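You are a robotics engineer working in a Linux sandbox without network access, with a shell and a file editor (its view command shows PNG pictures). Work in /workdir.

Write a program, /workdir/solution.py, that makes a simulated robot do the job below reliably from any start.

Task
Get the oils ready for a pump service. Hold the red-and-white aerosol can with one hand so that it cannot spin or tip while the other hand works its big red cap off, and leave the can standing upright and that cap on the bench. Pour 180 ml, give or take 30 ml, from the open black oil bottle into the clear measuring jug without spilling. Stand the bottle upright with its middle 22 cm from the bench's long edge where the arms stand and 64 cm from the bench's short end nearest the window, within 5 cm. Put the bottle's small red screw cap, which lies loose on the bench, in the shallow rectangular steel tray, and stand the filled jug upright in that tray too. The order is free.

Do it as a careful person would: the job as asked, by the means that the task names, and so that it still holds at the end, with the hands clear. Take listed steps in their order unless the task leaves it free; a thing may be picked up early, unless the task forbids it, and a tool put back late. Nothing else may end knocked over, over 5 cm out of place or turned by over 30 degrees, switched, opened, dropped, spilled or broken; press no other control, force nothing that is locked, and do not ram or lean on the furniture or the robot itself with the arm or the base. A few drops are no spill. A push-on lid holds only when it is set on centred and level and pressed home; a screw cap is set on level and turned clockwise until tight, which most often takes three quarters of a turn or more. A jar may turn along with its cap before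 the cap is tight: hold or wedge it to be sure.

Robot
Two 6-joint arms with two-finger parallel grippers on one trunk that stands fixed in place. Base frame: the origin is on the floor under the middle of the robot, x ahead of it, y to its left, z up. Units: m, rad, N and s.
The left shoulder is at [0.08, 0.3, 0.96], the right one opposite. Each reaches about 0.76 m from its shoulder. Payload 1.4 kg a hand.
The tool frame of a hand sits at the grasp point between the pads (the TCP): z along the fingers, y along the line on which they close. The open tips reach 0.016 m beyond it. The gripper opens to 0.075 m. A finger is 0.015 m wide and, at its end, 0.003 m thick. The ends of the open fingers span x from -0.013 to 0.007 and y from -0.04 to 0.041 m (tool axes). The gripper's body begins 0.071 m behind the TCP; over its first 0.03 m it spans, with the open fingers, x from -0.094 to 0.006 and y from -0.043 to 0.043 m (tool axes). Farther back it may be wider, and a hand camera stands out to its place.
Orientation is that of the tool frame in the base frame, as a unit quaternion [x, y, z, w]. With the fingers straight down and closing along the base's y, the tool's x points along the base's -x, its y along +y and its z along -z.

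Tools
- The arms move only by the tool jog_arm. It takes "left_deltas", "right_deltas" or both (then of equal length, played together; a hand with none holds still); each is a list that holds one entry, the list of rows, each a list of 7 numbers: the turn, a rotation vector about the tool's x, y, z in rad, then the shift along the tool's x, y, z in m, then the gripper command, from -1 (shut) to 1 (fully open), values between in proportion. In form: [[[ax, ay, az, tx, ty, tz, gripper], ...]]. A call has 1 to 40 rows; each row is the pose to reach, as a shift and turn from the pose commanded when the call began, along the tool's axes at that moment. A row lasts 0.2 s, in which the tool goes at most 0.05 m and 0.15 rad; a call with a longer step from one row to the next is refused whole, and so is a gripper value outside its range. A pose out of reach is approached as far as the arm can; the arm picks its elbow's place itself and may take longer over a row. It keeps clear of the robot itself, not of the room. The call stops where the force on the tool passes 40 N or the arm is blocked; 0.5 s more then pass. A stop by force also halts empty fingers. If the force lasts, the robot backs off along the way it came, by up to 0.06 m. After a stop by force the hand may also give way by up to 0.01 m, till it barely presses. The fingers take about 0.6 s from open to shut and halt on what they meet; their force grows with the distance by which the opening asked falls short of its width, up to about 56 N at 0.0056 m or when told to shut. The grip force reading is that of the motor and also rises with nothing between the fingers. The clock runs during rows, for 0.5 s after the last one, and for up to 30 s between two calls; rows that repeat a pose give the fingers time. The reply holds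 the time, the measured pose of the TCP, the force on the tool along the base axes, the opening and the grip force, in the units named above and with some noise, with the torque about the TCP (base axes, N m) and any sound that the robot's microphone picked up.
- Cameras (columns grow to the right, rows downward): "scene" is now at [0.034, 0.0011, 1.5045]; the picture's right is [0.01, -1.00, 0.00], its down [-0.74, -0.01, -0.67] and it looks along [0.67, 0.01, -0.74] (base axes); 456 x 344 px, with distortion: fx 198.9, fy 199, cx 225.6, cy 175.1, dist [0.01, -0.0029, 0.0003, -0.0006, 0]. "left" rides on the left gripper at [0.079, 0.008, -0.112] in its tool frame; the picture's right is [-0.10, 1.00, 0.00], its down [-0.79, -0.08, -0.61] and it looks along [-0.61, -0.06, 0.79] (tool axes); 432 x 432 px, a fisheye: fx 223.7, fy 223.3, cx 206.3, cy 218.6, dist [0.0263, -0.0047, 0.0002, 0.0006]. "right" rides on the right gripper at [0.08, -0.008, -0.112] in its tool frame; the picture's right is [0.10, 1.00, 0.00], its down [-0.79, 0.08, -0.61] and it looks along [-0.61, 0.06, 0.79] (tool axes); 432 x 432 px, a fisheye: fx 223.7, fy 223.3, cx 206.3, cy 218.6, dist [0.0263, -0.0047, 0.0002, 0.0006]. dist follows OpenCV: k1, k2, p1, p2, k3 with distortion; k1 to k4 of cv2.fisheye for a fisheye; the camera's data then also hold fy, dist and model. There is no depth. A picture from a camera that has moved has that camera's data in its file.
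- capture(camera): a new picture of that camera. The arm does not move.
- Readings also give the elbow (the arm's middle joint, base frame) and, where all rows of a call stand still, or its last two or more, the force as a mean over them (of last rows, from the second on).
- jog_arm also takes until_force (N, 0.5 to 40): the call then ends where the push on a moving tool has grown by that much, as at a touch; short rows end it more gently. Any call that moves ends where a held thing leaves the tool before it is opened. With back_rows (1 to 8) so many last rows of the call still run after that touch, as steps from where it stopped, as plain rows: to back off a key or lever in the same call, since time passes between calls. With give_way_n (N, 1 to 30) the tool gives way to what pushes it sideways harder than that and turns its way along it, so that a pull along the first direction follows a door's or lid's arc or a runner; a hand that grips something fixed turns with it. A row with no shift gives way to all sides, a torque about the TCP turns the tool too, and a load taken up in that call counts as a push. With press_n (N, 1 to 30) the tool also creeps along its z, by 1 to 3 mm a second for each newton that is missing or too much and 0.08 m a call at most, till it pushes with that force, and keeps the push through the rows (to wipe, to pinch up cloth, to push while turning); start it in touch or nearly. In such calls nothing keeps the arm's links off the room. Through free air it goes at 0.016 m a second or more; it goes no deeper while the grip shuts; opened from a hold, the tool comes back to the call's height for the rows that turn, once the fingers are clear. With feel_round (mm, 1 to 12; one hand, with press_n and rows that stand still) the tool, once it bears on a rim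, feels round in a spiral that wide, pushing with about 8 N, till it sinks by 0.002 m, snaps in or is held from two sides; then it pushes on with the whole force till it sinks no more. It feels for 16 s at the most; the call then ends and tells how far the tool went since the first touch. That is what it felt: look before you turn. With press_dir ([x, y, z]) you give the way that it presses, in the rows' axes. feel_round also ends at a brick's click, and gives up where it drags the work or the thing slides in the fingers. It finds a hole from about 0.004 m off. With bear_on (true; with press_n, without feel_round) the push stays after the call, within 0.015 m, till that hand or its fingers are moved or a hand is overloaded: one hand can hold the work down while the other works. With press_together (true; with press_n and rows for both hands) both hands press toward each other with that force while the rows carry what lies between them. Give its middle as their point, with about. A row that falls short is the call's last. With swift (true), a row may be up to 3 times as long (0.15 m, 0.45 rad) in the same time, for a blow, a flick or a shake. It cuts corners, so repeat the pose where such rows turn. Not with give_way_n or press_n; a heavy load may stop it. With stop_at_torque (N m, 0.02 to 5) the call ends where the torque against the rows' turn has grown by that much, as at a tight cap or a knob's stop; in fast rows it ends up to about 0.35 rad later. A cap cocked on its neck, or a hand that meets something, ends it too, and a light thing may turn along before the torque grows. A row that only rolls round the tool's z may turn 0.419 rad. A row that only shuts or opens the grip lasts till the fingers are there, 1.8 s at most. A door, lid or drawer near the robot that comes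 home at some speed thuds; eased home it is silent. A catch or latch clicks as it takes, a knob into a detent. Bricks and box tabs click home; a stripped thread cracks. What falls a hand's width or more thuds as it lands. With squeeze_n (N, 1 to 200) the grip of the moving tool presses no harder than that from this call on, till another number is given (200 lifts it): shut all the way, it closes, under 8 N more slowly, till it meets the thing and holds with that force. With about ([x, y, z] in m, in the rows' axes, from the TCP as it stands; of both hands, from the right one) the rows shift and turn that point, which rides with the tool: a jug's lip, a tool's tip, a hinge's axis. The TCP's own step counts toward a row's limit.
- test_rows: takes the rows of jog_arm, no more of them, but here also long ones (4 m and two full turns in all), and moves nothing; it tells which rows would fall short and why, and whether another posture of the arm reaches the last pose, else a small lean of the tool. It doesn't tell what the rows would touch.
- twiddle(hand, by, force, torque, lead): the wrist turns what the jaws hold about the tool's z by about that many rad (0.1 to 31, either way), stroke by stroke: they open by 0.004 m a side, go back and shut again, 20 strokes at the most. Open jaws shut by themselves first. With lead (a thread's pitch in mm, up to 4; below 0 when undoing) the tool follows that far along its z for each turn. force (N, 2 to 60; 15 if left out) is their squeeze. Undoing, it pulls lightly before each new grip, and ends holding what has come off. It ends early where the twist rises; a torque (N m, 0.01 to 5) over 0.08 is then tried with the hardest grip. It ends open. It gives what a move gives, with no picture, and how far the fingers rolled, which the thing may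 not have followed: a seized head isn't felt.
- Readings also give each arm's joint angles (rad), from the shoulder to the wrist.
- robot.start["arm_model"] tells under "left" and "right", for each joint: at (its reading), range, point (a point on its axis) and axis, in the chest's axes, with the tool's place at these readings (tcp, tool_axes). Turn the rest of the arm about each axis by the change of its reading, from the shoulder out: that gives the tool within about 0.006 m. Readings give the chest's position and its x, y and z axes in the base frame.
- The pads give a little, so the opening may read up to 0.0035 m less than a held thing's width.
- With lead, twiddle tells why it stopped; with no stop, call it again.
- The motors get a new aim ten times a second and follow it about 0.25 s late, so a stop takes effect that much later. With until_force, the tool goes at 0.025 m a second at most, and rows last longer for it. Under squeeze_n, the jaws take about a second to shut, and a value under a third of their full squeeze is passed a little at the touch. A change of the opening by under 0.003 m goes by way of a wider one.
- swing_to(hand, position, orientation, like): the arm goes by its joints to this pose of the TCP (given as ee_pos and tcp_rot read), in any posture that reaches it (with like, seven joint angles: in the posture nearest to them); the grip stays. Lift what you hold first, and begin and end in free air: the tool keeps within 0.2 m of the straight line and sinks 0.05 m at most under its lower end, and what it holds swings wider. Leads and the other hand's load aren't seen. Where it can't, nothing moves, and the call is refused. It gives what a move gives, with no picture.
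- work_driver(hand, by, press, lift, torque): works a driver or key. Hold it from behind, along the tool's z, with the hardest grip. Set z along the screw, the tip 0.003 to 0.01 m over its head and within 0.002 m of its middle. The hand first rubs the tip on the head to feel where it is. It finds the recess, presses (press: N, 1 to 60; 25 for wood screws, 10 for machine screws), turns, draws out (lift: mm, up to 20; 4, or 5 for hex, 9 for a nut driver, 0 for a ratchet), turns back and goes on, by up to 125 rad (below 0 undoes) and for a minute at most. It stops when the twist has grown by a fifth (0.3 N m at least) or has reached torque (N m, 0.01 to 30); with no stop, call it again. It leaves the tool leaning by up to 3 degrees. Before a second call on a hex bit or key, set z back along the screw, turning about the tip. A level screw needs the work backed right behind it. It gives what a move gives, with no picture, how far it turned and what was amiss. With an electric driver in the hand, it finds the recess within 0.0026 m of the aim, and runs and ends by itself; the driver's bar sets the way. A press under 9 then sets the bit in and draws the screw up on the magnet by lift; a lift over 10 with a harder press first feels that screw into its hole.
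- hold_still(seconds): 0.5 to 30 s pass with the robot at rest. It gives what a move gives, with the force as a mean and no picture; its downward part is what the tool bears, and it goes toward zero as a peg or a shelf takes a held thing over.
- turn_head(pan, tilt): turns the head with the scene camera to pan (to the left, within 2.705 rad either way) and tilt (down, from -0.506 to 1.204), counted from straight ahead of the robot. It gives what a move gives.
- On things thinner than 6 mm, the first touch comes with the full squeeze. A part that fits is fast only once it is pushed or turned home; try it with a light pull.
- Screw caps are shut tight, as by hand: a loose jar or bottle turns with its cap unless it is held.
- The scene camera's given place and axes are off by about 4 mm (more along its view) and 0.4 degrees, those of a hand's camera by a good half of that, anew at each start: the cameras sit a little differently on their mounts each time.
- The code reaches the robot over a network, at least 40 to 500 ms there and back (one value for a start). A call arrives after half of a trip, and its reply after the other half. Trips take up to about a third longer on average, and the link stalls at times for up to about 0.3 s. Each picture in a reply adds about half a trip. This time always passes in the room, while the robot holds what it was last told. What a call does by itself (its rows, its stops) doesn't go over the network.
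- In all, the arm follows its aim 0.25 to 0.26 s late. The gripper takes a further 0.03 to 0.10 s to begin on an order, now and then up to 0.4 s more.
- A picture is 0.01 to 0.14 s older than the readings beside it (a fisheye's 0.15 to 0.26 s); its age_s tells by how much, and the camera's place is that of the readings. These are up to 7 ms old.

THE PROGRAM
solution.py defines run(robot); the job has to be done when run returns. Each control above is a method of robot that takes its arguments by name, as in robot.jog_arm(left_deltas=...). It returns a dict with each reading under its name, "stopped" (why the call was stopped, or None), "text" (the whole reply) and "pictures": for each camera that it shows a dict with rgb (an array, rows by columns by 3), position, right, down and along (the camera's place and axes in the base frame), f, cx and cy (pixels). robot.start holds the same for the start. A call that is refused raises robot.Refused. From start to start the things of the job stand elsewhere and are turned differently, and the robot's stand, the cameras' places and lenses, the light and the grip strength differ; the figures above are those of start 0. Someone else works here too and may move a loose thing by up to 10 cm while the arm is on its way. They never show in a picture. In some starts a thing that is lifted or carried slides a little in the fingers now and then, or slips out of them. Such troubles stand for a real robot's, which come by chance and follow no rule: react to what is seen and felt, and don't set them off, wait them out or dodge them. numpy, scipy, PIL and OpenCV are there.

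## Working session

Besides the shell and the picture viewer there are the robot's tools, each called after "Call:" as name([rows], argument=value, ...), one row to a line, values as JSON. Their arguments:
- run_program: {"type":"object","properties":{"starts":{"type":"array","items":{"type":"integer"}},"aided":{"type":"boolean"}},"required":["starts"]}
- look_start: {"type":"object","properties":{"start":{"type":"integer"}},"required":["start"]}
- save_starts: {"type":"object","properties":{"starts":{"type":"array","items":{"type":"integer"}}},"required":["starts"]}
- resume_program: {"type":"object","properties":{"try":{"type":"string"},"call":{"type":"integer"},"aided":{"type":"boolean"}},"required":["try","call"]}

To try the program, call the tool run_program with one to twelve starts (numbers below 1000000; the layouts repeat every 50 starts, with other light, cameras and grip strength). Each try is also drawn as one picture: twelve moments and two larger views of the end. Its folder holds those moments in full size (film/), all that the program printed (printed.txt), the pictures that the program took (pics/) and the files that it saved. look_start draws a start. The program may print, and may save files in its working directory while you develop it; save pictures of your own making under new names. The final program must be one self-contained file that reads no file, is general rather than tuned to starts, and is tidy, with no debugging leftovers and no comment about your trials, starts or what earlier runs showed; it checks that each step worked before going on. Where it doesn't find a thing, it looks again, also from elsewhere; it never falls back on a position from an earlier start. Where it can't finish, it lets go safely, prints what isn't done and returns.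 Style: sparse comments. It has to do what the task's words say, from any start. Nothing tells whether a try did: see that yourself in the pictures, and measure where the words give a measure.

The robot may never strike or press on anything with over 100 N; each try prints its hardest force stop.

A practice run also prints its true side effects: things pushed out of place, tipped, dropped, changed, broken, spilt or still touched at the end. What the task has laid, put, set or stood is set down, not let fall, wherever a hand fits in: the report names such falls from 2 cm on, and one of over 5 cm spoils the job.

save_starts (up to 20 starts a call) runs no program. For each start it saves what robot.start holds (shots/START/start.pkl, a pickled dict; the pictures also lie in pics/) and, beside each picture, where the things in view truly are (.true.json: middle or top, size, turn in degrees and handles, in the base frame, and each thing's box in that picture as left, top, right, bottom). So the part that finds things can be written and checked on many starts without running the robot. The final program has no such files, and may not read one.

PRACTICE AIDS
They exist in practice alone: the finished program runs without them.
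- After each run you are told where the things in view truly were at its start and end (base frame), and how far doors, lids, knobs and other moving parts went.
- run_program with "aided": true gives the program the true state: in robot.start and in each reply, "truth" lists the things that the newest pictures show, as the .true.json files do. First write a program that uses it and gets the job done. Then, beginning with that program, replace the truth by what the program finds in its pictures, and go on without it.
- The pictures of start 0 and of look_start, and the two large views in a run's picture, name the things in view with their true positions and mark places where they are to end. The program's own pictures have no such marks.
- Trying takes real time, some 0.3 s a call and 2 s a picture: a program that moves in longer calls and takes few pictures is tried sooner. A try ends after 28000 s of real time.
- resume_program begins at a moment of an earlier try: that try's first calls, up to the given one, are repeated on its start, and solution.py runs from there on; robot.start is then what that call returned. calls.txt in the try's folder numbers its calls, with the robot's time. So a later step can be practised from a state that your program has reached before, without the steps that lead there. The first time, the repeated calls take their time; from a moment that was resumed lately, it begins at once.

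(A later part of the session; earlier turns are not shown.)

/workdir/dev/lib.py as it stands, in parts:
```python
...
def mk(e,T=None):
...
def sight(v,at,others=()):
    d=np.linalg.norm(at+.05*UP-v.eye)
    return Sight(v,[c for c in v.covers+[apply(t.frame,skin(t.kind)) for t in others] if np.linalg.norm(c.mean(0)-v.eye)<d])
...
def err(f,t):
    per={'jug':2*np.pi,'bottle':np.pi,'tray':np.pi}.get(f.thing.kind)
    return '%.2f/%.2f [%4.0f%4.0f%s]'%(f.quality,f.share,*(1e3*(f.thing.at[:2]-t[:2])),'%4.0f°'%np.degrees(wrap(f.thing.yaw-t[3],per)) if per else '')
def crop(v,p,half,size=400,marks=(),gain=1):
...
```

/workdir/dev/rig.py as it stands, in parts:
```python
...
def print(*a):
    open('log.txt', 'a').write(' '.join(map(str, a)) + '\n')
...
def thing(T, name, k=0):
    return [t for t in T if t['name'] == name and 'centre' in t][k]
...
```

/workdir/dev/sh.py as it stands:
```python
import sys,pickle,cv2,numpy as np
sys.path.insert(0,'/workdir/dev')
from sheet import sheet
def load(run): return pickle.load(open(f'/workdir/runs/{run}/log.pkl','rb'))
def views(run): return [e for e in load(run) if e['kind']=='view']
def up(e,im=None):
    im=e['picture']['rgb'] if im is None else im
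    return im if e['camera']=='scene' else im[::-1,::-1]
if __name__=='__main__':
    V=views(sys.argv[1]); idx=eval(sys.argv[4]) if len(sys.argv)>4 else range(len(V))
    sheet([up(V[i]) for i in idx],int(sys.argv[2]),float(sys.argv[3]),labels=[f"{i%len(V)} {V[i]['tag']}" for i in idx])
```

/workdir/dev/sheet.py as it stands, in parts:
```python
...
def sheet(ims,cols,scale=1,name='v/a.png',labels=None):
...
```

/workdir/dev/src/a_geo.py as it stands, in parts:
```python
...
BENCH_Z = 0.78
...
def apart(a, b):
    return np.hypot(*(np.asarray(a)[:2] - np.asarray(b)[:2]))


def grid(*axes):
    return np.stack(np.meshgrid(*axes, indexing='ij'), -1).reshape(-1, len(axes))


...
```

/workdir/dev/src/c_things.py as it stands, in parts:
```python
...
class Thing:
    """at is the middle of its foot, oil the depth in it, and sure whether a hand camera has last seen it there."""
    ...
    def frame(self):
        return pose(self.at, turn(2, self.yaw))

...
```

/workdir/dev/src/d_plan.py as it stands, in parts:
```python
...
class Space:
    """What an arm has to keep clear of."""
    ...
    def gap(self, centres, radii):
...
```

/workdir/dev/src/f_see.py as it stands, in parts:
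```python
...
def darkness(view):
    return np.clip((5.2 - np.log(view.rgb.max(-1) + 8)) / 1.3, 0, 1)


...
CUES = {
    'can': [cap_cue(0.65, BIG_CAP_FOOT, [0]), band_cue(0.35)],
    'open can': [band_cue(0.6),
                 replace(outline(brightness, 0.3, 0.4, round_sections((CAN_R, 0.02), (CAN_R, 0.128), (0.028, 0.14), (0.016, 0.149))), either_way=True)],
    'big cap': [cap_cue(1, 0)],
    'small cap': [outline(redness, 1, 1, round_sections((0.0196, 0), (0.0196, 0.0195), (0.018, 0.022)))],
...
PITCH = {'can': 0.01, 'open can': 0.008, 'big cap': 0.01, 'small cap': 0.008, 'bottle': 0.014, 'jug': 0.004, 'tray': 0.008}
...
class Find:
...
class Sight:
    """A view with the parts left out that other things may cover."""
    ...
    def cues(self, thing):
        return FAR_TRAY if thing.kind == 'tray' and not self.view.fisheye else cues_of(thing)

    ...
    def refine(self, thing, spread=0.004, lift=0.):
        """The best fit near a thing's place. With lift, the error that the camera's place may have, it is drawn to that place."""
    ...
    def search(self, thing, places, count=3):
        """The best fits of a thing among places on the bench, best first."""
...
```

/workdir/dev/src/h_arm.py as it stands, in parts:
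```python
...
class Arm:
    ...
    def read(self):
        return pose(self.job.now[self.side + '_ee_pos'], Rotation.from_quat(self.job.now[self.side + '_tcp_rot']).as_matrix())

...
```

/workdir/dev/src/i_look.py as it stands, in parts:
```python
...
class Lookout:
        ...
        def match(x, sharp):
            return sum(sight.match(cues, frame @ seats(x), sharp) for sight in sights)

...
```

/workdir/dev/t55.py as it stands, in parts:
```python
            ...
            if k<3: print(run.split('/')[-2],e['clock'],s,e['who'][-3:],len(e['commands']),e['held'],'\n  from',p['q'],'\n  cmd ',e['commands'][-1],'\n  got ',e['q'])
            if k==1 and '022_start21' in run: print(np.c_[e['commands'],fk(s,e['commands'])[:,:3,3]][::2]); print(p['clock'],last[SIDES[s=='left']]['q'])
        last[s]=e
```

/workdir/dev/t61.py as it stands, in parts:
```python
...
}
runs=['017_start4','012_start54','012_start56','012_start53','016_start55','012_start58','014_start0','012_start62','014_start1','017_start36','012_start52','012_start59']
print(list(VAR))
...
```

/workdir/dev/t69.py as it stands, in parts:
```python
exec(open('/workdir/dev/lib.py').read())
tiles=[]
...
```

Call:
run_program(starts=[4,21,34,63], aided=true)

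```text
start 4: the program ran to its end; ended at 761 s after 383 calls; force stops 0; side effects: none; picture: runs/029_start4/film.png
truly, at the start (base frame, m): penetrating oil can middle [0.583, -0.255, 0.861], turned 109.0 degrees; motor oil bottle middle [0.599, -0.114, 0.891], turned 0.0 degrees; measuring jug middle [0.504, 0.027, 0.852], turned 5.0 degrees; front strip of the bench top [0.515, -0.14, 0.78], turned -90.0 degrees; lid middle [0.5, -0.08, 0.791], turned -90.0 degrees; steel parts tray middle [0.474, 0.222, 0.791], turned -170.0 degrees; steel parts tray top [0.474, 0.222, 0.782], turned -170.0 degrees; lid middle [0.583, -0.255, 0.933], turned 109.0 degrees; 24 mm spanner middle [0.68, -0.472, 0.787], turned -88.0 degrees; clutch rotor middle [0.625, 0.575, 0.84], turned to -0.0 degrees (shut 0.0, open 360.0); short T-spanner middle [0.744, 0.41, 0.786], turned 18.0 degrees; primer bulb middle [0.595, 0.638, 0.873], slid to -0.0 (shut 0.0, open 0.006); stripped engine middle [0.651, 0.597, 0.844], turned -90.0 degrees; choke lever middle [0.637, 0.671, 0.893], turned to 0.0 degrees (shut 0.0, open 60.0)
truly, at the end (base frame, m): penetrating oil can middle [0.554, -0.27, 0.861], turned 109.0 degrees; motor oil bottle middle [0.622, -0.206, 0.891], turned -31.0 degrees; measuring jug middle [0.457, 0.225, 0.854], turned 41.0 degrees; front strip of the bench top [0.515, -0.14, 0.78], turned -90.0 degrees; lid middle [0.53, 0.225, 0.792], turned -166.0 degrees; steel parts tray middle [0.474, 0.222, 0.791], turned -170.0 degrees; steel parts tray top [0.474, 0.222, 0.782], turned -170.0 degrees
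truly, parts that move: clutch rotor turns from 0 (shut) to 360 (open) degrees: -0 at the start, -0 to -0 on the way, -0 at the end; primer bulb slides from 0 (shut) to 6 (open) mm: -0 at the start, -0 to -0 on the way, -0 at the end; choke lever turns from 0 (shut) to 60 (open) degrees: 0 at the start, 0 to 0 on the way, 0 at the end; clutch drum turns from 0 (shut) to 360 (open) degrees: 0 at the start, 0 to 0 on the way, 0 at the end
The jug holds about 184 ml.

start 21: the program ran to its end; ended at 854 s after 438 calls; force stops 0; side effects: none; picture: runs/029_start21/film.png
truly, at the start (base frame, m): penetrating oil can middle [0.413, -0.131, 0.861], turned -147.0 degrees; motor oil bottle middle [0.588, -0.103, 0.891], turned 94.0 degrees; measuring jug middle [0.488, 0.075, 0.852], turned -175.0 degrees; front strip of the bench top [0.415, -0.09, 0.78], turned -90.0 degrees; lid middle [0.4, -0.03, 0.791], turned -90.0 degrees; steel parts tray middle [0.405, 0.269, 0.791], turned -31.0 degrees; steel parts tray top [0.405, 0.269, 0.782], turned -31.0 degrees; lid middle [0.413, -0.131, 0.933], turned -147.0 degrees; 24 mm spanner middle [0.58, -0.422, 0.787], turned -88.0 degrees; short T-spanner middle [0.644, 0.46, 0.786], turned 18.0 degrees; clutch rotor middle [0.525, 0.625, 0.84], turned to -0.0 degrees (shut 0.0, open 360.0); loose clutch middle [0.746, 0.271, 0.785], turned -90.0 degrees; stripped engine middle [0.551, 0.647, 0.844], turned -90.0 degrees; clutch drum middle [0.793, 0.414, 0.825], turned to 0.0 degrees (shut 0.0, open 360.0); long T-spanner middle [0.802, -0.064, 0.796], turned 16.0 degrees; 10 mm spanner middle [0.829, 0.283, 0.783], turned -92.0 degrees
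truly, at the end (base frame, m): penetrating oil can middle [0.397, -0.145, 0.861], turned -145.0 degrees; motor oil bottle middle [0.516, -0.181, 0.891], turned 76.0 degrees; measuring jug middle [0.422, 0.268, 0.854], turned 127.0 degrees; front strip of the bench top [0.415, -0.09, 0.78], turned -90.0 degrees; lid middle [0.351, 0.302, 0.792], turned -87.0 degrees; steel parts tray middle [0.405, 0.269, 0.791], turned -31.0 degrees; steel parts tray top [0.405, 0.269, 0.782], turned -31.0 degrees; choke lever middle [0.537, 0.721, 0.893], turned to 0.0 degrees (shut 0.0, open 60.0); clutch rotor middle [0.525, 0.625, 0.84], turned to -0.0 degrees (shut 0.0, open 360.0); stripped engine middle [0.551, 0.647, 0.844], turned -90.0 degrees
truly, parts that move: clutch rotor turns from 0 (shut) to 360 (open) degrees: -0 at the start, -0 to -0 on the way, -0 at the end; clutch drum turns from 0 (shut) to 360 (open) degrees: 0 at the start, 0 to 0 on the way, 0 at the end; choke lever turns from 0 (shut) to 60 (open) degrees: 0 at the start, 0 to 0 on the way, 0 at the end; primer bulb slides from 0 (shut) to 6 (open) mm: -0 at the start, -0 to -0 on the way, -0 at the end; clutch rotor turns from 0 (shut) to 360 (open) degrees: -0 at the start, -0 to -0 on the way, -0 at the end; clutch rotor turns from 0 (shut) to 360 (open) degrees: 0 at the start, 0 to 0 on the way, 0 at the end
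The jug holds about 175 ml.

start 34: the program ran to its end; ended at 678 s after 413 calls; force stops 0; side effects: none; picture: runs/029_start34/film.png
truly, at the start (base frame, m): penetrating oil can middle [0.525, -0.29, 0.861], turned -64.0 degrees; motor oil bottle middle [0.65, -0.065, 0.891], turned -25.0 degrees; measuring jug middle [0.463, 0.143, 0.852], turned -92.0 degrees; front strip of the bench top [0.515, -0.04, 0.78], turned -90.0 degrees; lid middle [0.5, 0.02, 0.791], turned -90.0 degrees; steel parts tray middle [0.477, 0.365, 0.791], turned 50.0 degrees; steel parts tray top [0.477, 0.365, 0.782], turned 50.0 degrees; lid middle [0.525, -0.29, 0.933], turned -64.0 degrees; 24 mm spanner middle [0.68, -0.372, 0.787], turned -88.0 degrees; short T-spanner middle [0.744, 0.51, 0.786], turned 18.0 degrees; clutch rotor middle [0.625, 0.675, 0.84], turned to -0.0 degrees (shut 0.0, open 360.0)
truly, at the end (base frame, m): penetrating oil can middle [0.523, -0.29, 0.861], turned -63.0 degrees; motor oil bottle middle [0.611, -0.126, 0.891], turned -23.0 degrees; measuring jug middle [0.472, 0.338, 0.854], turned -37.0 degrees; front strip of the bench top [0.515, -0.04, 0.78], turned -90.0 degrees; lid middle [0.52, 0.404, 0.792], turned -124.0 degrees; steel parts tray middle [0.477, 0.365, 0.791], turned 50.0 degrees; steel parts tray top [0.477, 0.365, 0.782], turned 50.0 degrees
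truly, parts that move: clutch rotor turns from 0 (shut) to 360 (open) degrees: -0 at the start, -0 to -0 on the way, -0 at the end; primer bulb slides from 0 (shut) to 6 (open) mm: -0 at the start, -0 to -0 on the way, -0 at the end; clutch rotor turns from 0 (shut) to 360 (open) degrees: -0 at the start, -0 to -0 on the way, -0 at the end; clutch drum turns from 0 (shut) to 360 (open) degrees: 0 at the start, 0 to 0 on the way, 0 at the end; clutch rotor turns from 0 (shut) to 360 (open) degrees: 0 at the start, 0 to 0 on the way, 0 at the end; choke lever turns from 0 (shut) to 60 (open) degrees: 0 at the start, 0 to 0 on the way, 0 at the end
The jug holds about 182 ml.

start 63: the program ran to its end; ended at 630 s after 360 calls; force stops 0; side effects: none; picture: runs/029_start63/film.png
truly, at the start (base frame, m): penetrating oil can middle [0.526, -0.232, 0.861], turned 75.0 degrees; motor oil bottle middle [0.397, -0.088, 0.891], turned 152.0 degrees; measuring jug middle [0.515, 0.17, 0.852], turned 172.0 degrees; front strip of the bench top [0.465, -0.04, 0.78], turned -90.0 degrees; lid middle [0.45, 0.02, 0.791], turned -90.0 degrees; steel parts tray middle [0.475, 0.404, 0.791], turned -64.0 degrees; steel parts tray top [0.475, 0.404, 0.782], turned -64.0 degrees; lid middle [0.526, -0.232, 0.933], turned 75.0 degrees; 24 mm spanner middle [0.63, -0.372, 0.787], turned -88.0 degrees; short T-spanner middle [0.694, 0.51, 0.786], turned 18.0 degrees; loose clutch middle [0.796, 0.321, 0.785], turned -90.0 degrees; clutch rotor middle [0.575, 0.675, 0.84], turned to -0.0 degrees (shut 0.0, open 360.0); stripped engine middle [0.601, 0.697, 0.844], turned -90.0 degrees
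truly, at the end (base frame, m): penetrating oil can middle [0.516, -0.246, 0.861], turned 76.0 degrees; motor oil bottle middle [0.57, -0.125, 0.891], turned 159.0 degrees; measuring jug middle [0.454, 0.436, 0.854], turned 116.0 degrees; front strip of the bench top [0.465, -0.04, 0.78], turned -90.0 degrees; lid middle [0.501, 0.352, 0.792], turned -129.0 degrees; steel parts tray middle [0.474, 0.403, 0.791], turned -64.0 degrees; steel parts tray top [0.474, 0.403, 0.782], turned -64.0 degrees
truly, parts that move: clutch rotor turns from 0 (shut) to 360 (open) degrees: -0 at the start, -0 to -0 on the way, -0 at the end; primer bulb slides from 0 (shut) to 6 (open) mm: -0 at the start, -0 to -0 on the way, -0 at the end; clutch drum turns from 0 (shut) to 360 (open) degrees: 0 at the start, 0 to 0 on the way, 0 at the end; choke lever turns from 0 (shut) to 60 (open) degrees: 0 at the start, 0 to 0 on the way, 0 at the end; clutch rotor turns from 0 (shut) to 360 (open) degrees: -0 at the start, -0 to -0 on the way, -0 at the end; clutch rotor turns from 0 (shut) to 360 (open) degrees: 0 at the start, 0 to 0 on the way, 0 at the end
The jug holds about 173 ml.
```

```bash
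cd /workdir; cat dev/lg.sh; for r in runs/029_*; do echo $r; grep -E "^(==|TROUBLE|STOP|SHORT|DRIFT|DEEPER|NOT|CRASH|cpu|SWING)" $r/log.txt | cut -c1-170; done
```

```text
#!/bin/bash
# key lines of a run's log
grep -v '   ~' /workdir/runs/$1/log.txt | grep -E "${2:-^==|TROUBLE|STOP|HEARD|CRASH|NOT FOUND|^closed|^place|^review .|^spot|^meet|register failed|^cpu|^edges|Error}" | cut -c1-${3:-170}
runs/029_start21
== stow_cap
== uncap
== fill_jug
STOP stopped in row 2 (right hand): the held thing left the tool; the commanded pose is now the measured one clock: 450.5
TROUBLE the right arm was stopped: stopped in row 2 (right hand): the held thing left the tool; the commanded pose is now the measured one (attempt fill_jug take_bottle t
== fill_jug
== stand_bottle
== stow_jug
cpu 100.8
runs/029_start34
== stow_cap
TROUBLE no room to take the small cap yet (attempt stow_cap)
== uncap
== fill_jug
== stand_bottle
== stow_cap
== stow_jug
cpu 81.04
runs/029_start4
== stow_cap
TROUBLE no room to take the small cap yet (attempt stow_cap)
== uncap
== fill_jug
== stand_bottle
== stow_cap
== stow_jug
cpu 79.7
runs/029_start63
== stow_cap
== uncap
== fill_jug
== stand_bottle
== stow_jug
cpu 75.18
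```

View /workdir/runs/029_start4/film.png

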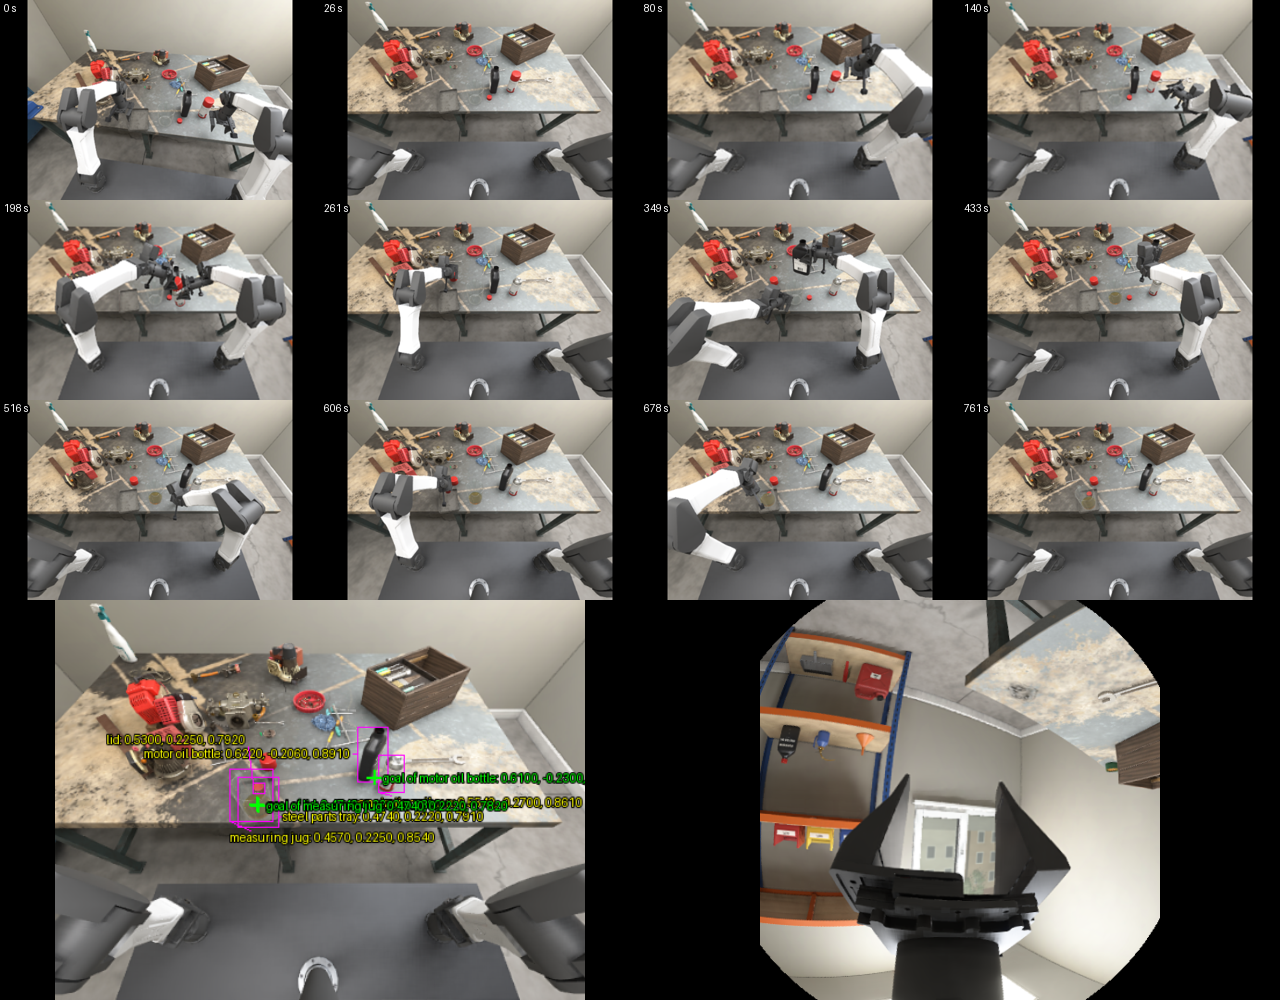

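```bash
cd /workdir; dev/lg.sh 029_start21 | sed -n '14,50p'; grep -n -B12 -A6 "^STOP" runs/029_start21/log.txt | cut -c1-150
```

```text
spot can [-0.5 3.1 0.4 -0.1 -0.2] 0.25/0.56 [247.2 202.9 12.9 18.1 26.0]
meet 0.03185 [340.0 -140.0 870.0] 0.15
spot can [1.1 0.1 -0.2 0.1 0.0] 0.25/0.58 [253.7 251.6 9.3 -25.0 38.5]
closed big cap 0.0652
HEARD pop
place open can 0.03255 [394.7 -137.2 780.0]
spot open can [1.2 2.7 -1.3 0.3 0.3] 0.50/0.90 [499.1 490.5 109.3 105.7 260.3]
place big cap -0.003507 [555.9 212.8 780.0]
spot big cap [-2.8 -4.6 0.4 -0.0 -0.1] 0.33/0.66 [325.2 325.3 324.1 300.2 -25.0]
spot big cap [-0.3 -0.4 0.3 -0.2 0.0] 0.40/0.66 [394.6 395.5 394.7 375.0 -25.0]
== fill_jug
closed bottle 0.0336
STOP stopped in row 2 (right hand): the held thing left the tool; the commanded pose is now the measured one clock: 450.5
TROUBLE the right arm was stopped: stopped in row 2 (right hand): the held thing left the tool; the commanded pose is now the measured one (attempt fill_jug take_bottle t
== fill_jug
review bottle:missing
review bottle:missing
review bottle:missing
closed bottle 0.0333
spot bottle [0.2 -0.3 -0.4 0.0 0.2] 0.24/0.73 [239.1 238.6 237.5 236.8 238.0]
place bottle 0.03436 [545.9 -107.7 780.0]
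spot bottle [-0.3 0.4 -3.3 -0.1 0.3] 0.26/0.75 [262.8 263.4 263.3 261.2 262.5]
closed bottle 0.0569
spot bottle [-1.3 0.0 1.6 0.1 -0.0] 0.22/0.45 [214.9 213.0 175.1 176.4 177.6]
spot bottle [-4.6 0.5 -3.1 0.1 -0.1] 0.39/0.71 0.26/0.37 [642.2 642.5 641.6 642.1 639.1]
spot bottle [1.9 3.0 1.7 -0.0 0.0] 0.18/0.39 0.14/0.44 [310.5 310.1 308.8 40.6 40.9]
spot bottle [-1.0 1.4 0.6 -0.0 -0.1] 0.27/0.68 0.20/0.63 [470.5 469.9 469.9 470.0 17.5]
== stand_bottle
place bottle 0.04 [505.9 -177.0 780.0]
spot bottle [3.3 -4.6 0.9 0.1 0.0] 0.24/0.45 [227.5 227.8 160.7 161.9 166.6]
spot bottle [0.3 0.2 0.1 -0.0 0.0] 0.23/0.45 [232.1 231.6 173.4 161.3 175.7]
== stow_jug
closed jug 0.0055
spot jug [-0.3 -1.5 -5.5 28.2 95.1] 0.44/1.14 [408.2 408.0 407.1]
place jug 0.01707 [419.8 257.6 782.0]
spot jug [-0.0 -1.7 4.3 14.3 -25.4] 0.57/1.14 [546.3 551.8 551.9]
cpu 100.8
400-   ~ r settle.wait 439.8 [561.8 -120.8 1015.5] e [-2.5 -0.4 -1.7 -0.3 0.3 0.2] F (-1.3 -0.4 -0.5) w 0.065  
401-   ~ r settle.wait 440.9 [560.1 -120.6 1013.6] e [-0.9 -0.6 0.2 -0.3 -0.1 -0.1] F (1.1 -0.1 1.4) w 0.065  
402-   ~ r reach.wait 441.9 [560.0 -120.6 1013.5] e [-0.8 -0.6 0.3 -0.3 -0.1 -0.1] F (2.2 0.6 1) w 0.065  
403-view 58 right reach.confirm
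404-   far 0.31/0.75<-5 0 1 -1d>
405-   bottle 0.36/0.75<-4 1 -0 0d> shift [-0.5 2.2 -1.3] trust 1
406-   ~ r reach.slide 444.6 [575.8 -105.0 990.8] e [5.5 0.9 3.7 0.2 -0.8 -0.1] F (-5.2 -1.6 -0.8) w 0.065  
407-   ~ r settle.wait 445.8 [580.8 -103.5 996.0] e [0.5 -0.6 -1.6 -0.1 0.0 -0.1] F (-6.9 -3.4 -1.5) w 0.065  
408-   ~ r jaws.wait 447.6 [583.3 -103.1 998.4] e [-2.0 -1.0 -3.9 -0.3 0.9 0.0] F (-4.8 -1.5 0.5) w 0.0336  
409-closed bottle 0.0336
410-   ~ r lift.slide 449.4 [594.2 -99.2 1029.7] e [-8.3 -1.9 -21.3 -1.1 3.0 -0.2] F (4.9 1.4 -0.9) w 0.0238  
411-   ~ r lift.slide 450.5 [596.3 -98.9 1033.5] e [-10.4 -2.1 -5.1 -1.4 3.9 -0.3] F (1.5 0.8 1.1) w 0 stopped in row 2 (right hand): the held thing l
412:STOP stopped in row 2 (right hand): the held thing left the tool; the commanded pose is now the measured one clock: 450.5
413-left_ee_pos: [0.2102, 0.588, 1.1257]
414-left_tcp_rot: [-0.491, 0.762, 0.209, 0.367]
415-left_force: [0.1, 0.1, 0.6]
416-left_wrist_torque: [-0.01, 0.03, 0.01]
417-left_grip_width: 0.0749
418-left_grasp_force: 0.1
```

```bash
cd /workdir; export OMP_NUM_THREADS=1 OPENBLAS_NUM_THREADS=1; sed -n '425,560p' runs/029_start21/log.txt | grep -v "   ~" | grep -E "bottle|^view|overlook|cand" | cut -c1-150 | head -50
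```

```text
overlook 0 0.27 0.65
view 59 right seen.review
   bottle 0.08/1.00<51 20 1 33d> shift [28.4 12.8 0.0] trust 1
review bottle:missing
overlook 0.9 0.27 0.65
view 60 right seen.review
   bottle 0.12/1.00<4 9 1 3d> shift [-18.7 2.0 0.0] trust 1
review bottle:missing
overlook -0.3 0.27 0.5
view 61 right seen.review
   bottle 0.16/1.00<24 -1 1 -7d> shift [1.1 -8.4 0.0] trust 1
review bottle:missing
view 62 scene clear_doubts.locate
candidates bottle 0.63/1.00<-6 -0 1 1d> 0.63/1.00<-6 -0 1 1d> 0.63/1.00<-6 -0 1 1d> 0.60/0.98<-8 -2 1 3d>
overlook 0 0.27 0.65
view 63 right seen.review
   bottle 0.38/1.00<-9 -0 1 11d> shift [-1.1 1.5 0.0] trust 1
grip bottle 0.011 None
grip bottle 0.04 (right 107)
overlook 0.13 0.27 0.65
view 64 right pick.review
   bottle 0.39/1.00<-5 -2 1 3d> shift [4.0 -1.9 0.0] trust 1
view 65 scene pick.review
grip bottle 0.04 (right 107)
view 66 right reach.confirm
   bottle 0.42/1.00<-5 1 -1 3d> shift [0.1 2.7 -1.7] trust 1
view 67 right reach.confirm
   bottle 0.41/0.90<-4 -2 -2 2d> shift [1.5 -2.7 -0.6] trust 1
closed bottle 0.0333
view 68 right lift.reseat (bottle [4.6 2.0 1.1] tilt 1)
spot bottle [0.2 -0.3 -0.4 0.0 0.2] 0.24/0.73 [239.1 238.6 237.5 236.8 238.0]
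place bottle 0.03436 [545.9 -107.7 780.0]
view 69 right hover.reseat (bottle [6.4 0.5 2.2] tilt 1)
spot bottle [-0.3 0.4 -3.3 -0.1 0.3] 0.26/0.75 [262.8 263.4 263.3 261.2 262.5]
view 70 right hover.review (bottle [6.8 0.7 5.5] tilt 1)
view 71 scene hover.review (bottle [6.8 0.7 5.5] tilt 1)
view 72 right place.set_down (bottle [5.7 0.8 5.4] tilt 1)
view 73 right place.set_down
grip bottle 0.033 (right 2)
overlook 1.109 0.27 0.65
view 74 right pick.review
   bottle 0.30/1.00<-6 1 1 -3d> shift [-1.9 1.0 0.0] trust 1
view 75 scene pick.review
grip bottle 0.033 (right 2)
view 76 right reach.confirm
   bottle 0.45/1.00<-5 5 -2 -1d> shift [0.7 3.6 -2.3] trust 1
view 77 right reach.confirm
   bottle 0.44/0.94<-7 7 -2 -1d> shift [-1.6 2.6 -0.1] trust 1
```

```bash
cd /workdir; export OMP_NUM_THREADS=1 OPENBLAS_NUM_THREADS=1; sed -n '425,500p' runs/029_start21/log.txt | grep -B1 -E "^   bottle" | cut -c1-150 | head -12; python dev/ov.py 029_start21 3 1 "[58,59,60,61,63,64]" both
```

```text
   far 0.33/1.00<-10 -0 1 10d>
   bottle 0.08/1.00<51 20 1 33d> shift [28.4 12.8 0.0] trust 1
--
   far 0.27/1.00<-8 -6 1 -4d>
   bottle 0.12/1.00<4 9 1 3d> shift [-18.7 2.0 0.0] trust 1
--
   far 0.30/1.00<-7 1 1 1d>
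   bottle 0.16/1.00<24 -1 1 -7d> shift [1.1 -8.4 0.0] trust 1
--
register [-0.3 -0.7 -0.3 -0.0 -0.0 0.2]
   bottle 0.38/1.00<-9 -0 1 11d> shift [-1.1 1.5 0.0] trust 1
--
```

View /workdir/v/a.png

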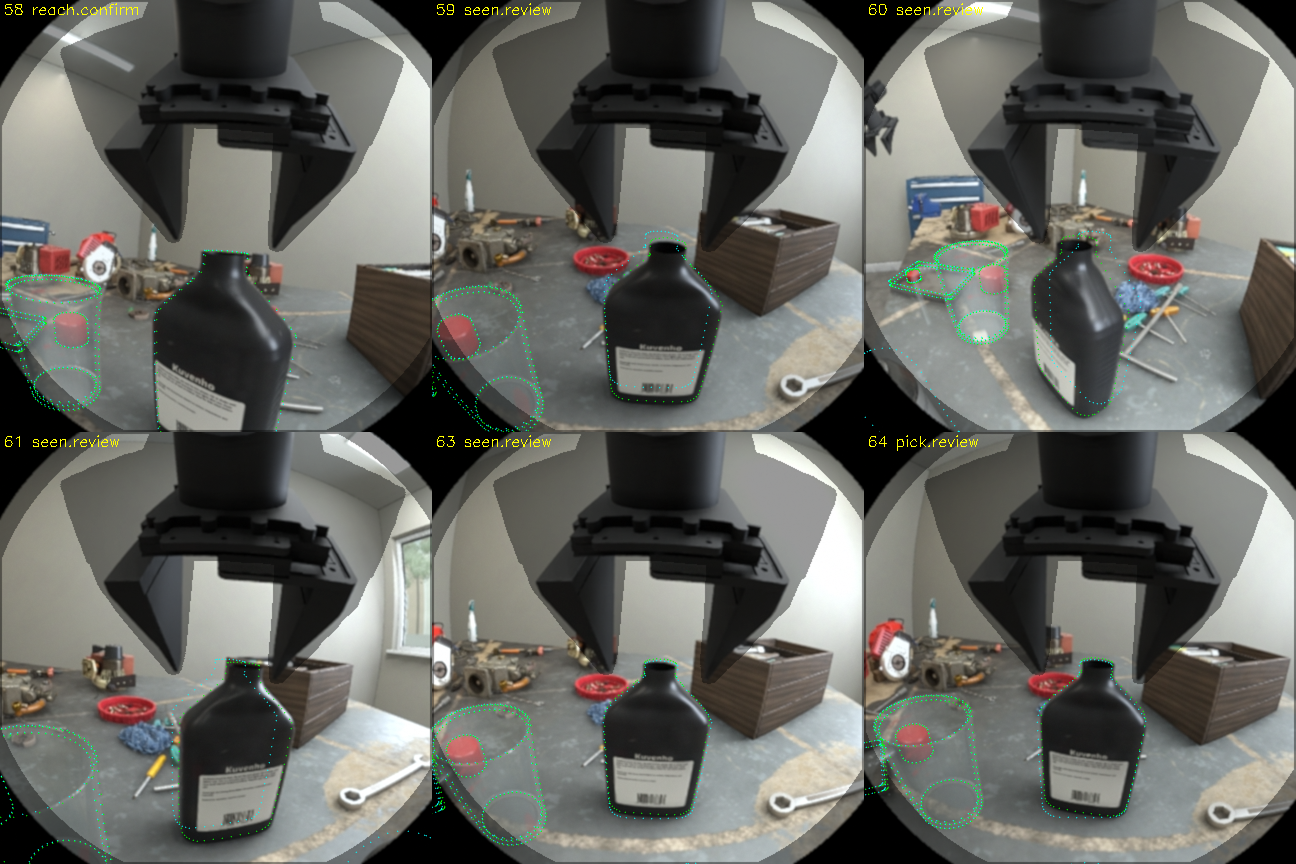

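```bash
cd /workdir; cat > dev/qstat.py <<'E'
import re,glob,sys,numpy as np
from collections import defaultdict
S=defaultdict(list)
for f in sorted(glob.glob('/workdir/runs/0*/log.txt')):
    if f.split('/')[-2]<sys.argv[1]: continue
    cam='';far=None
    for l in open(f):
        if l.startswith('view'): cam='scene' if ' scene ' in l else 'hand'; v=l.split()[1]
        m=re.match(r'   (far|can|open can|big cap|small cap|bottle|jug|tray) (-?[\d.]+)/([\d.]+)<(-?\d+) (-?\d+) (-?\d+)',l)
        if not m: continue
        q,sh,e=float(m[2]),float(m[3]),np.hypot(int(m[4]),int(m[5]))
        if m[1]=='far': far=(q,sh,e); continue
        trust='T1' if l.strip().endswith('trust 1') else 'T0'
        S[m[1],cam,trust,'near',e<16].append((q,f.split('/')[-2],v))
        if far and far[1]>.5: S[m[1],cam,'','far',far[2]<16].append((far[0],f.split('/')[-2],v))
        far=None
for k in sorted(S):
    q=np.sort([x[0] for x in S[k]])
    if k[-1]:
        if k[3]=='near': print(k[:4],'true n',len(q),'low',q[:6],'med',np.median(q))
    elif q[-1]>.15: print(k[:4],'   FALSE n',len(q),'high',q[::-1][:6],max(S[k])[1:])
E
python dev/qstat.py 015
```

```text
('big cap', 'hand', 'T0', 'near') true n 68 low [0.27 0.29 0.34 0.36 0.36 0.37] med 0.545
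('big cap', 'hand', 'T1', 'near') true n 3 low [0.53 0.58 0.59] med 0.58
('big cap', 'scene', 'T0', 'near') true n 68 low [0.55 0.55 0.56 0.56 0.57 0.57] med 0.61
('bottle', 'hand', '', 'far')    FALSE n 15 high [0.38 0.35 0.35 0.35 0.34 0.34] ('015_start52', '44')
('bottle', 'hand', 'T0', 'near')    FALSE n 6 high [0.42 0.35 0.35 0.34 0.34 0.34] ('015_start52', '38')
('bottle', 'hand', 'T0', 'near') true n 144 low [0.29 0.3  0.31 0.31 0.31 0.32] med 0.45
('bottle', 'hand', 'T1', 'near')    FALSE n 5 high [0.38 0.35 0.34 0.16 0.08] ('015_start52', '44')
('bottle', 'hand', 'T1', 'near') true n 81 low [0.12 0.24 0.26 0.27 0.28 0.29] med 0.38
('bottle', 'scene', 'T0', 'near') true n 69 low [0.49 0.51 0.52 0.52 0.52 0.52] med 0.59
('can', 'hand', '', 'far')    FALSE n 200 high [0.19 0.19 0.19 0.19 0.19 0.19] ('022_start4', '264')
('can', 'hand', 'T0', 'near')    FALSE n 7 high [0.21 0.07 0.04 0.03 0.03 0.03] ('015_start36', '92')
('can', 'hand', 'T0', 'near') true n 60 low [0.33 0.33 0.33 0.33 0.33 0.33] med 0.415
('can', 'hand', 'T1', 'near') true n 48 low [0.31 0.32 0.32 0.34 0.35 0.35] med 0.41
('can', 'scene', 'T0', 'near') true n 20 low [0.41 0.41 0.41 0.41 0.41 0.42] med 0.455
('jug', 'hand', '', 'far')    FALSE n 11 high [0.35 0.33 0.25 0.25 0.25 0.24] ('015_start1', '12')
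('jug', 'hand', 'T0', 'near')    FALSE n 9 high [0.57 0.54 0.51 0.49 0.48 0.35] ('015_start36', '181')
('jug', 'hand', 'T0', 'near') true n 198 low [0.17 0.2  0.23 0.3  0.3  0.3 ] med 0.42
('jug', 'hand', 'T1', 'near')    FALSE n 6 high [0.4  0.25 0.24 0.23 0.21 0.14] ('015_start36', '174')
('jug', 'hand', 'T1', 'near') true n 115 low [0.23 0.24 0.24 0.24 0.24 0.24] med 0.42
('jug', 'scene', 'T0', 'near') true n 108 low [0.34 0.34 0.34 0.34 0.34 0.34] med 0.47
('open can', 'hand', 'T0', 'near') true n 31 low [0.28 0.31 0.33 0.34 0.35 0.37] med 0.41
('open can', 'hand', 'T1', 'near') true n 12 low [0.3  0.3  0.32 0.33 0.33 0.36] med 0.365
('open can', 'scene', 'T0', 'near') true n 86 low [0.23 0.23 0.23 0.23 0.23 0.24] med 0.28
('small cap', 'hand', '', 'far')    FALSE n 8 high [0.4  0.4  0.4  0.4  0.39 0.39] ('015_start36', '76')
('small cap', 'hand', 'T0', 'near')    FALSE n 18 high [0.49 0.42 0.41 0.41 0.41 0.41] ('029_start34', '23')
('small cap', 'hand', 'T0', 'near') true n 161 low [0.16 0.17 0.18 0.19 0.2  0.24] med 0.58
('small cap', 'hand', 'T1', 'near') true n 76 low [0.31 0.44 0.45 0.45 0.46 0.46] med 0.57
('small cap', 'scene', 'T0', 'near') true n 138 low [0.58 0.59 0.6  0.6  0.6  0.6 ] med 0.64
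('tray', 'hand', '', 'far')    FALSE n 4 high [0.26 0.26 0.21 0.17] ('029_start21', '128')
('tray', 'hand', 'T0', 'near') true n 171 low [0.31 0.32 0.34 0.36 0.4  0.43] med 0.64
('tray', 'hand', 'T1', 'near') true n 33 low [0.5  0.5  0.5  0.51 0.51 0.52] med 0.69
('tray', 'scene', '', 'far')    FALSE n 1 high [0.3] ('029_start4', '96')
('tray', 'scene', 'T0', 'near')    FALSE n 8 high [0.47 0.47 0.47 0.47 0.46 0.46] ('016_start36', '99')
('tray', 'scene', 'T0', 'near') true n 142 low [0.33 0.38 0.38 0.38 0.39 0.39] med 0.55
```

```bash
cd /workdir; cat >> dev/qstat.py <<'E'
for k in [('bottle','hand','T1','near',True),('jug','hand','T1','near',True),('jug','hand','T0','near',True),('small cap','hand','T0','near',True),('small cap','hand','T0','near',False),('open can','scene','T0','near',True)]:
    print(k,[(q,r[:3]+r[9:],v) for q,r,v in sorted(S[k],reverse=not k[-1])[:14]])
E
python dev/qstat.py 015 | tail -6
```

```text
('bottle', 'hand', 'T1', 'near', True) [(0.12, '02921', '60'), (0.24, '01721', '165'), (0.26, '02221', '123'), (0.27, '01721', '53'), (0.28, '02221', '57'), (0.29, '01721', '166'), (0.29, '02221', '47'), (0.3, '01721', '49'), (0.3, '01721', '63'), (0.3, '02221', '50'), (0.3, '02921', '74'), (0.31, '01721', '55'), (0.31, '02236', '53'), (0.31, '0294', '115')]
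('jug', 'hand', 'T1', 'near', True) [(0.23, '01636', '116'), (0.24, '01636', '121'), (0.24, '01636', '126'), (0.24, '01636', '131'), (0.24, '01636', '140'), (0.24, '01721', '110'), (0.25, '01636', '150'), (0.26, '01636', '136'), (0.26, '01636', '144'), (0.26, '01721', '108'), (0.28, '01721', '111'), (0.28, '02934', '114'), (0.31, '01636', '119'), (0.31, '01636', '124')]
('jug', 'hand', 'T0', 'near', True) [(0.17, '02921', '132'), (0.2, '01736', '12'), (0.23, '02963', '44'), (0.3, '01552', '12'), (0.3, '01636', '25'), (0.3, '01736', '49'), (0.31, '0151', '41'), (0.31, '02221', '24'), (0.31, '02236', '50'), (0.32, '0151', '133'), (0.32, '01636', '59'), (0.33, '01655', '13'), (0.33, '01721', '13'), (0.33, '01721', '150')]
('small cap', 'hand', 'T0', 'near', True) [(0.16, '02934', '47'), (0.17, '0224', '6'), (0.18, '0294', '6'), (0.19, '02934', '123'), (0.2, '02934', '4'), (0.24, '0294', '113'), (0.27, '02934', '5'), (0.28, '01655', '5'), (0.29, '0224', '73'), (0.29, '0294', '40'), (0.35, '01655', '6'), (0.36, '0151', '4'), (0.37, '02963', '116'), (0.4, '0224', '138')]
('small cap', 'hand', 'T0', 'near', False) [(0.49, '02934', '23'), (0.42, '01536', '143'), (0.41, '01536', '82'), (0.41, '01536', '80'), (0.41, '01536', '183'), (0.41, '01536', '141'), (0.41, '01536', '139'), (0.4, '01536', '78'), (0.4, '01536', '76'), (0.4, '01536', '185'), (0.4, '01536', '179'), (0.4, '01536', '158'), (0.4, '01536', '156'), (0.4, '01536', '154')]
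('open can', 'scene', 'T0', 'near', True) [(0.23, '02221', '63'), (0.23, '02963', '106'), (0.23, '02963', '112'), (0.23, '02963', '42'), (0.23, '02963', '45'), (0.24, '0151', '36'), (0.24, '0151', '38'), (0.24, '0151', '94'), (0.24, '01736', '87'), (0.24, '02934', '43'), (0.24, '02934', '82'), (0.24, '02934', '89'), (0.25, '0151', '134'), (0.25, '0151', '47')]
```

```bash
cd /workdir; export OMP_NUM_THREADS=1 OPENBLAS_NUM_THREADS=1; cat > dev/t70.py <<'E'
exec(open('/workdir/dev/lib.py').read())
tiles=[]
for run,i in [('017_start21',165),('022_start21',123),('017_start21',53),('029_start21',74),('022_start36',53),('029_start4',115)]:
    e=views(run)[i]; v=mk(e); t=e['truth']['bottle']; th=Thing('bottle',np.r_[t[:2],BENCH_Z],t[3])
    s=Sight(v,v.covers); f=s.refine(th,.006,.004); print(run,i,err(f,t),[ '%.2f'%s.match(CUES['bottle'],f.thing.frame[None],sp)[0,0] for sp in (.001,.002,.003,.004)])
    tiles.append(crop(v,th.middle,.13,330,[(CUES['bottle'],f.thing.frame,(0,255,255))],1.3))
    v.rgb=np.repeat(255*darkness(v)[...,None],3,-1).astype('f4'); tiles.append(crop(v,th.middle,.13,330))
sheet(tiles,4,1)
E
python dev/t70.py
```

```text
017_start21 165 0.25/1.00 [  -6   2   1°] ['0.25', '0.25', '0.31', '0.32']
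022_start21 123 0.28/1.00 [  -5  -1   0°] ['0.28', '0.28', '0.35', '0.35']
017_start21 53 0.31/1.00 [  -5   1  -0°] ['0.31', '0.38', '0.41', '0.43']
029_start21 74 0.32/1.00 [  -5   3  -2°] ['0.32', '0.41', '0.46', '0.50']
022_start36 53 0.31/1.00 [   4   7  -1°] ['0.31', '0.43', '0.47', '0.51']
029_start4 115 0.34/1.00 [   5   2   2°] ['0.34', '0.39', '0.43', '0.47']
```

View /workdir/v/a.png

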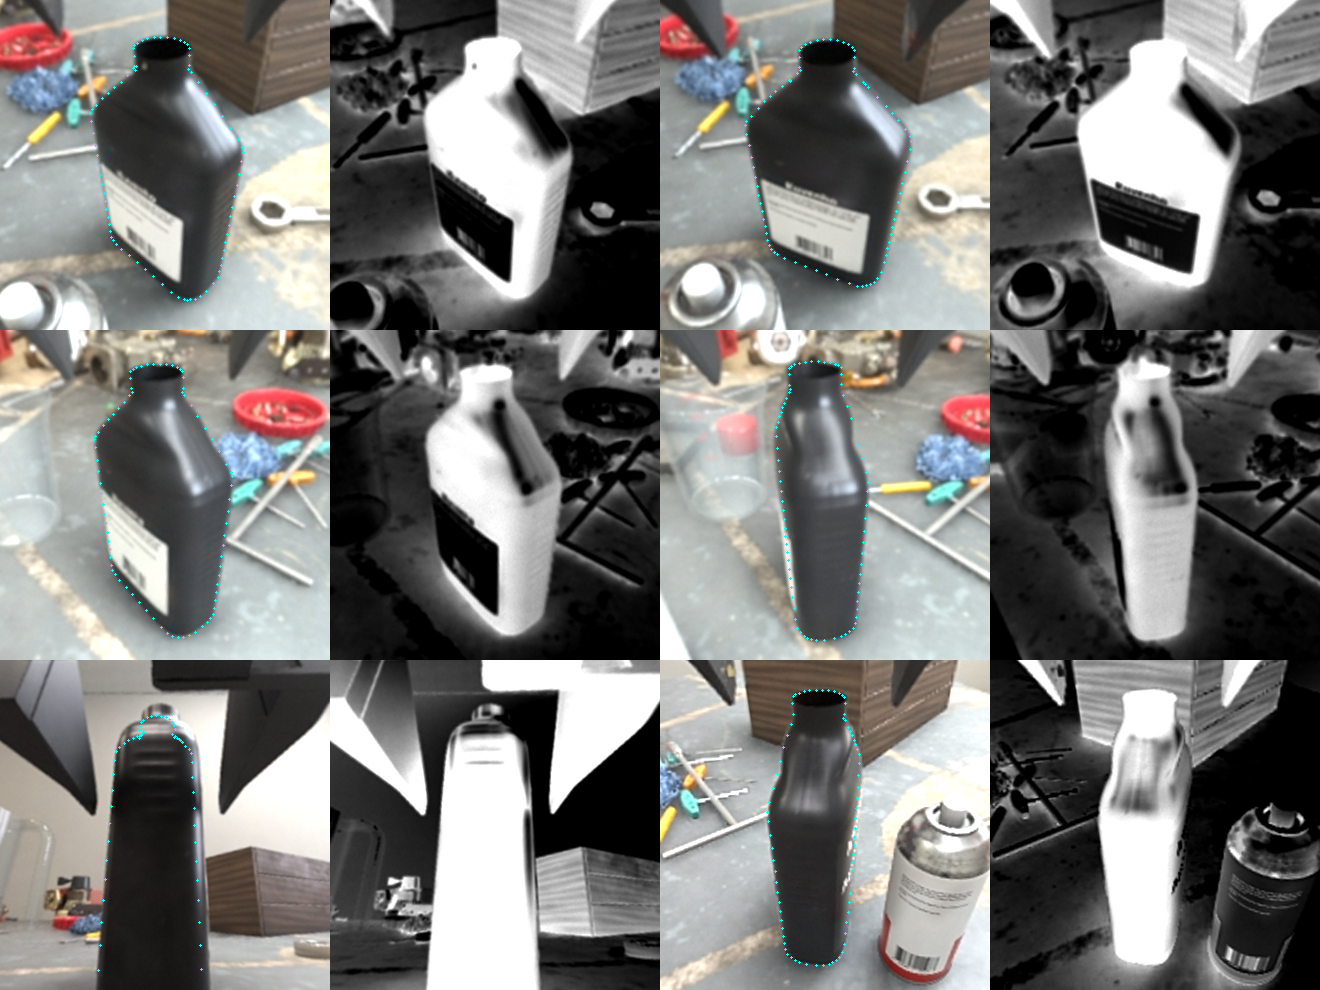

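```bash
cd /workdir; export OMP_NUM_THREADS=1 OPENBLAS_NUM_THREADS=1; cat > dev/t71.py <<'E'
exec(open('/workdir/dev/lib.py').read())
import pickle
rng=np.random.default_rng(int(sys.argv[1])); R=[]; t0=time.time()
runs=['029_start4','029_start21','029_start34','029_start63','022_start36','017_start21','016_start55','015_start52','015_start1','022_start21'][int(sys.argv[1])::2]
for run in runs:
    V=views(run); idx=[i for i,e in enumerate(V) if e['camera']!='scene' and 'review' in e['tag'] and not e['arms'][e['camera']]['held'] and len(e['things'])>=5]
    for i in rng.permutation(idx)[:14]:
        e=V[i]; v=mk(e); held={a['held'] for a in e['arms'].values()}
        TH={k:Thing(kind,at.copy(),yaw,oil) for k,(kind,at,yaw,oil) in e['things'].items() if kind not in held}
        for k,th in TH.items():
            if k not in e['seen'] or np.linalg.norm(th.middle-v.eye)>.42: continue
            t=e['seen'][k]; th=replace(th,at=np.r_[t[:2],th.at[2]],yaw=t[3] if k in('bottle','tray') else th.yaw)
            s=sight(v,th.at,[o for n,o in TH.items() if n!=k and n not in('jug','tray')])
            f=s.refine(th,.006)
            if f.share<.6: continue
            pl=th.at+grid(*[np.arange(-.2,.2,1.5*PITCH[th.kind])]*2,[0]); pl=pl[np.linalg.norm(pl-th.at,axis=1)>.07]
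            others=Space([o for n,o in TH.items() if n not in(k,'tray')]); pl=pl[(others.gap(pl[:,None],.02)>0)&(pl[:,0]>e['truth']['edge'])]
            g=s.search(th,pl,1)[0]
            q=lambda f:[Find(None,*s.match(s.cues(th),f.thing.frame[None],sp)[:,0]).quality for sp in (.001,.002,.003)]
            R.append((th.kind+'+oil'*(th.oil>.004),run,i,q(f),q(g) if apart(g.thing.at,th.at)>.04 and g.share>.5 else [0,0,0]))
pickle.dump(R,open(f'/tmp/q{sys.argv[1]}.pkl','wb')); print(time.time()-t0)
E
python dev/t71.py 0 & python dev/t71.py 1; wait; cat > dev/t72.py <<'E'
import pickle,numpy as np
np.set_printoptions(precision=2,suppress=True)
R=sum((pickle.load(open(f'/tmp/q{i}.pkl','rb')) for i in (0,1)),[])
for k in sorted({r[0] for r in R}):
    T=np.array([r[3] for r in R if r[0]==k]); F=np.array([r[4] for r in R if r[0]==k])
    print(k,len(T))
    for j in range(3): print('    true',np.sort(T[:,j])[:4],np.median(T[:,j]).round(2),' false',np.sort(F[:,j])[::-1][:4])
E
python dev/t72.py
```

```text
Traceback (most recent call last):
  File "/workdir/dev/t71.py", line 20, in <module>
    R.append((th.kind+'+oil'*(th.oil>.004),run,i,q(f),q(g) if apart(g.thing.at,th.at)>.04 and g.share>.5 else [0,0,0]))
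                      ~~~~~~^^~~~~~~~~~~~~
TypeError: can't multiply sequence by non-int of type 'numpy.bool'
Traceback (most recent call last):
  File "/workdir/dev/t71.py", line 20, in <module>
    R.append((th.kind+'+oil'*(th.oil>.004),run,i,q(f),q(g) if apart(g.thing.at,th.at)>.04 and g.share>.5 else [0,0,0]))
                      ~~~~~~^^~~~~~~~~~~~~
TypeError: can't multiply sequence by non-int of type 'numpy.bool'
Traceback (most recent call last):
  File "/workdir/dev/t72.py", line 3, in <module>
    R=sum((pickle.load(open(f'/tmp/q{i}.pkl','rb')) for i in (0,1)),[])
  File "/workdir/dev/t72.py", line 3, in <genexpr>
    R=sum((pickle.load(open(f'/tmp/q{i}.pkl','rb')) for i in (0,1)),[])
                       ~~~~^^^^^^^^^^^^^^^^^^^^^^^
FileNotFoundError: [Errno 2] No such file or directory: '/tmp/q0.pkl'
```

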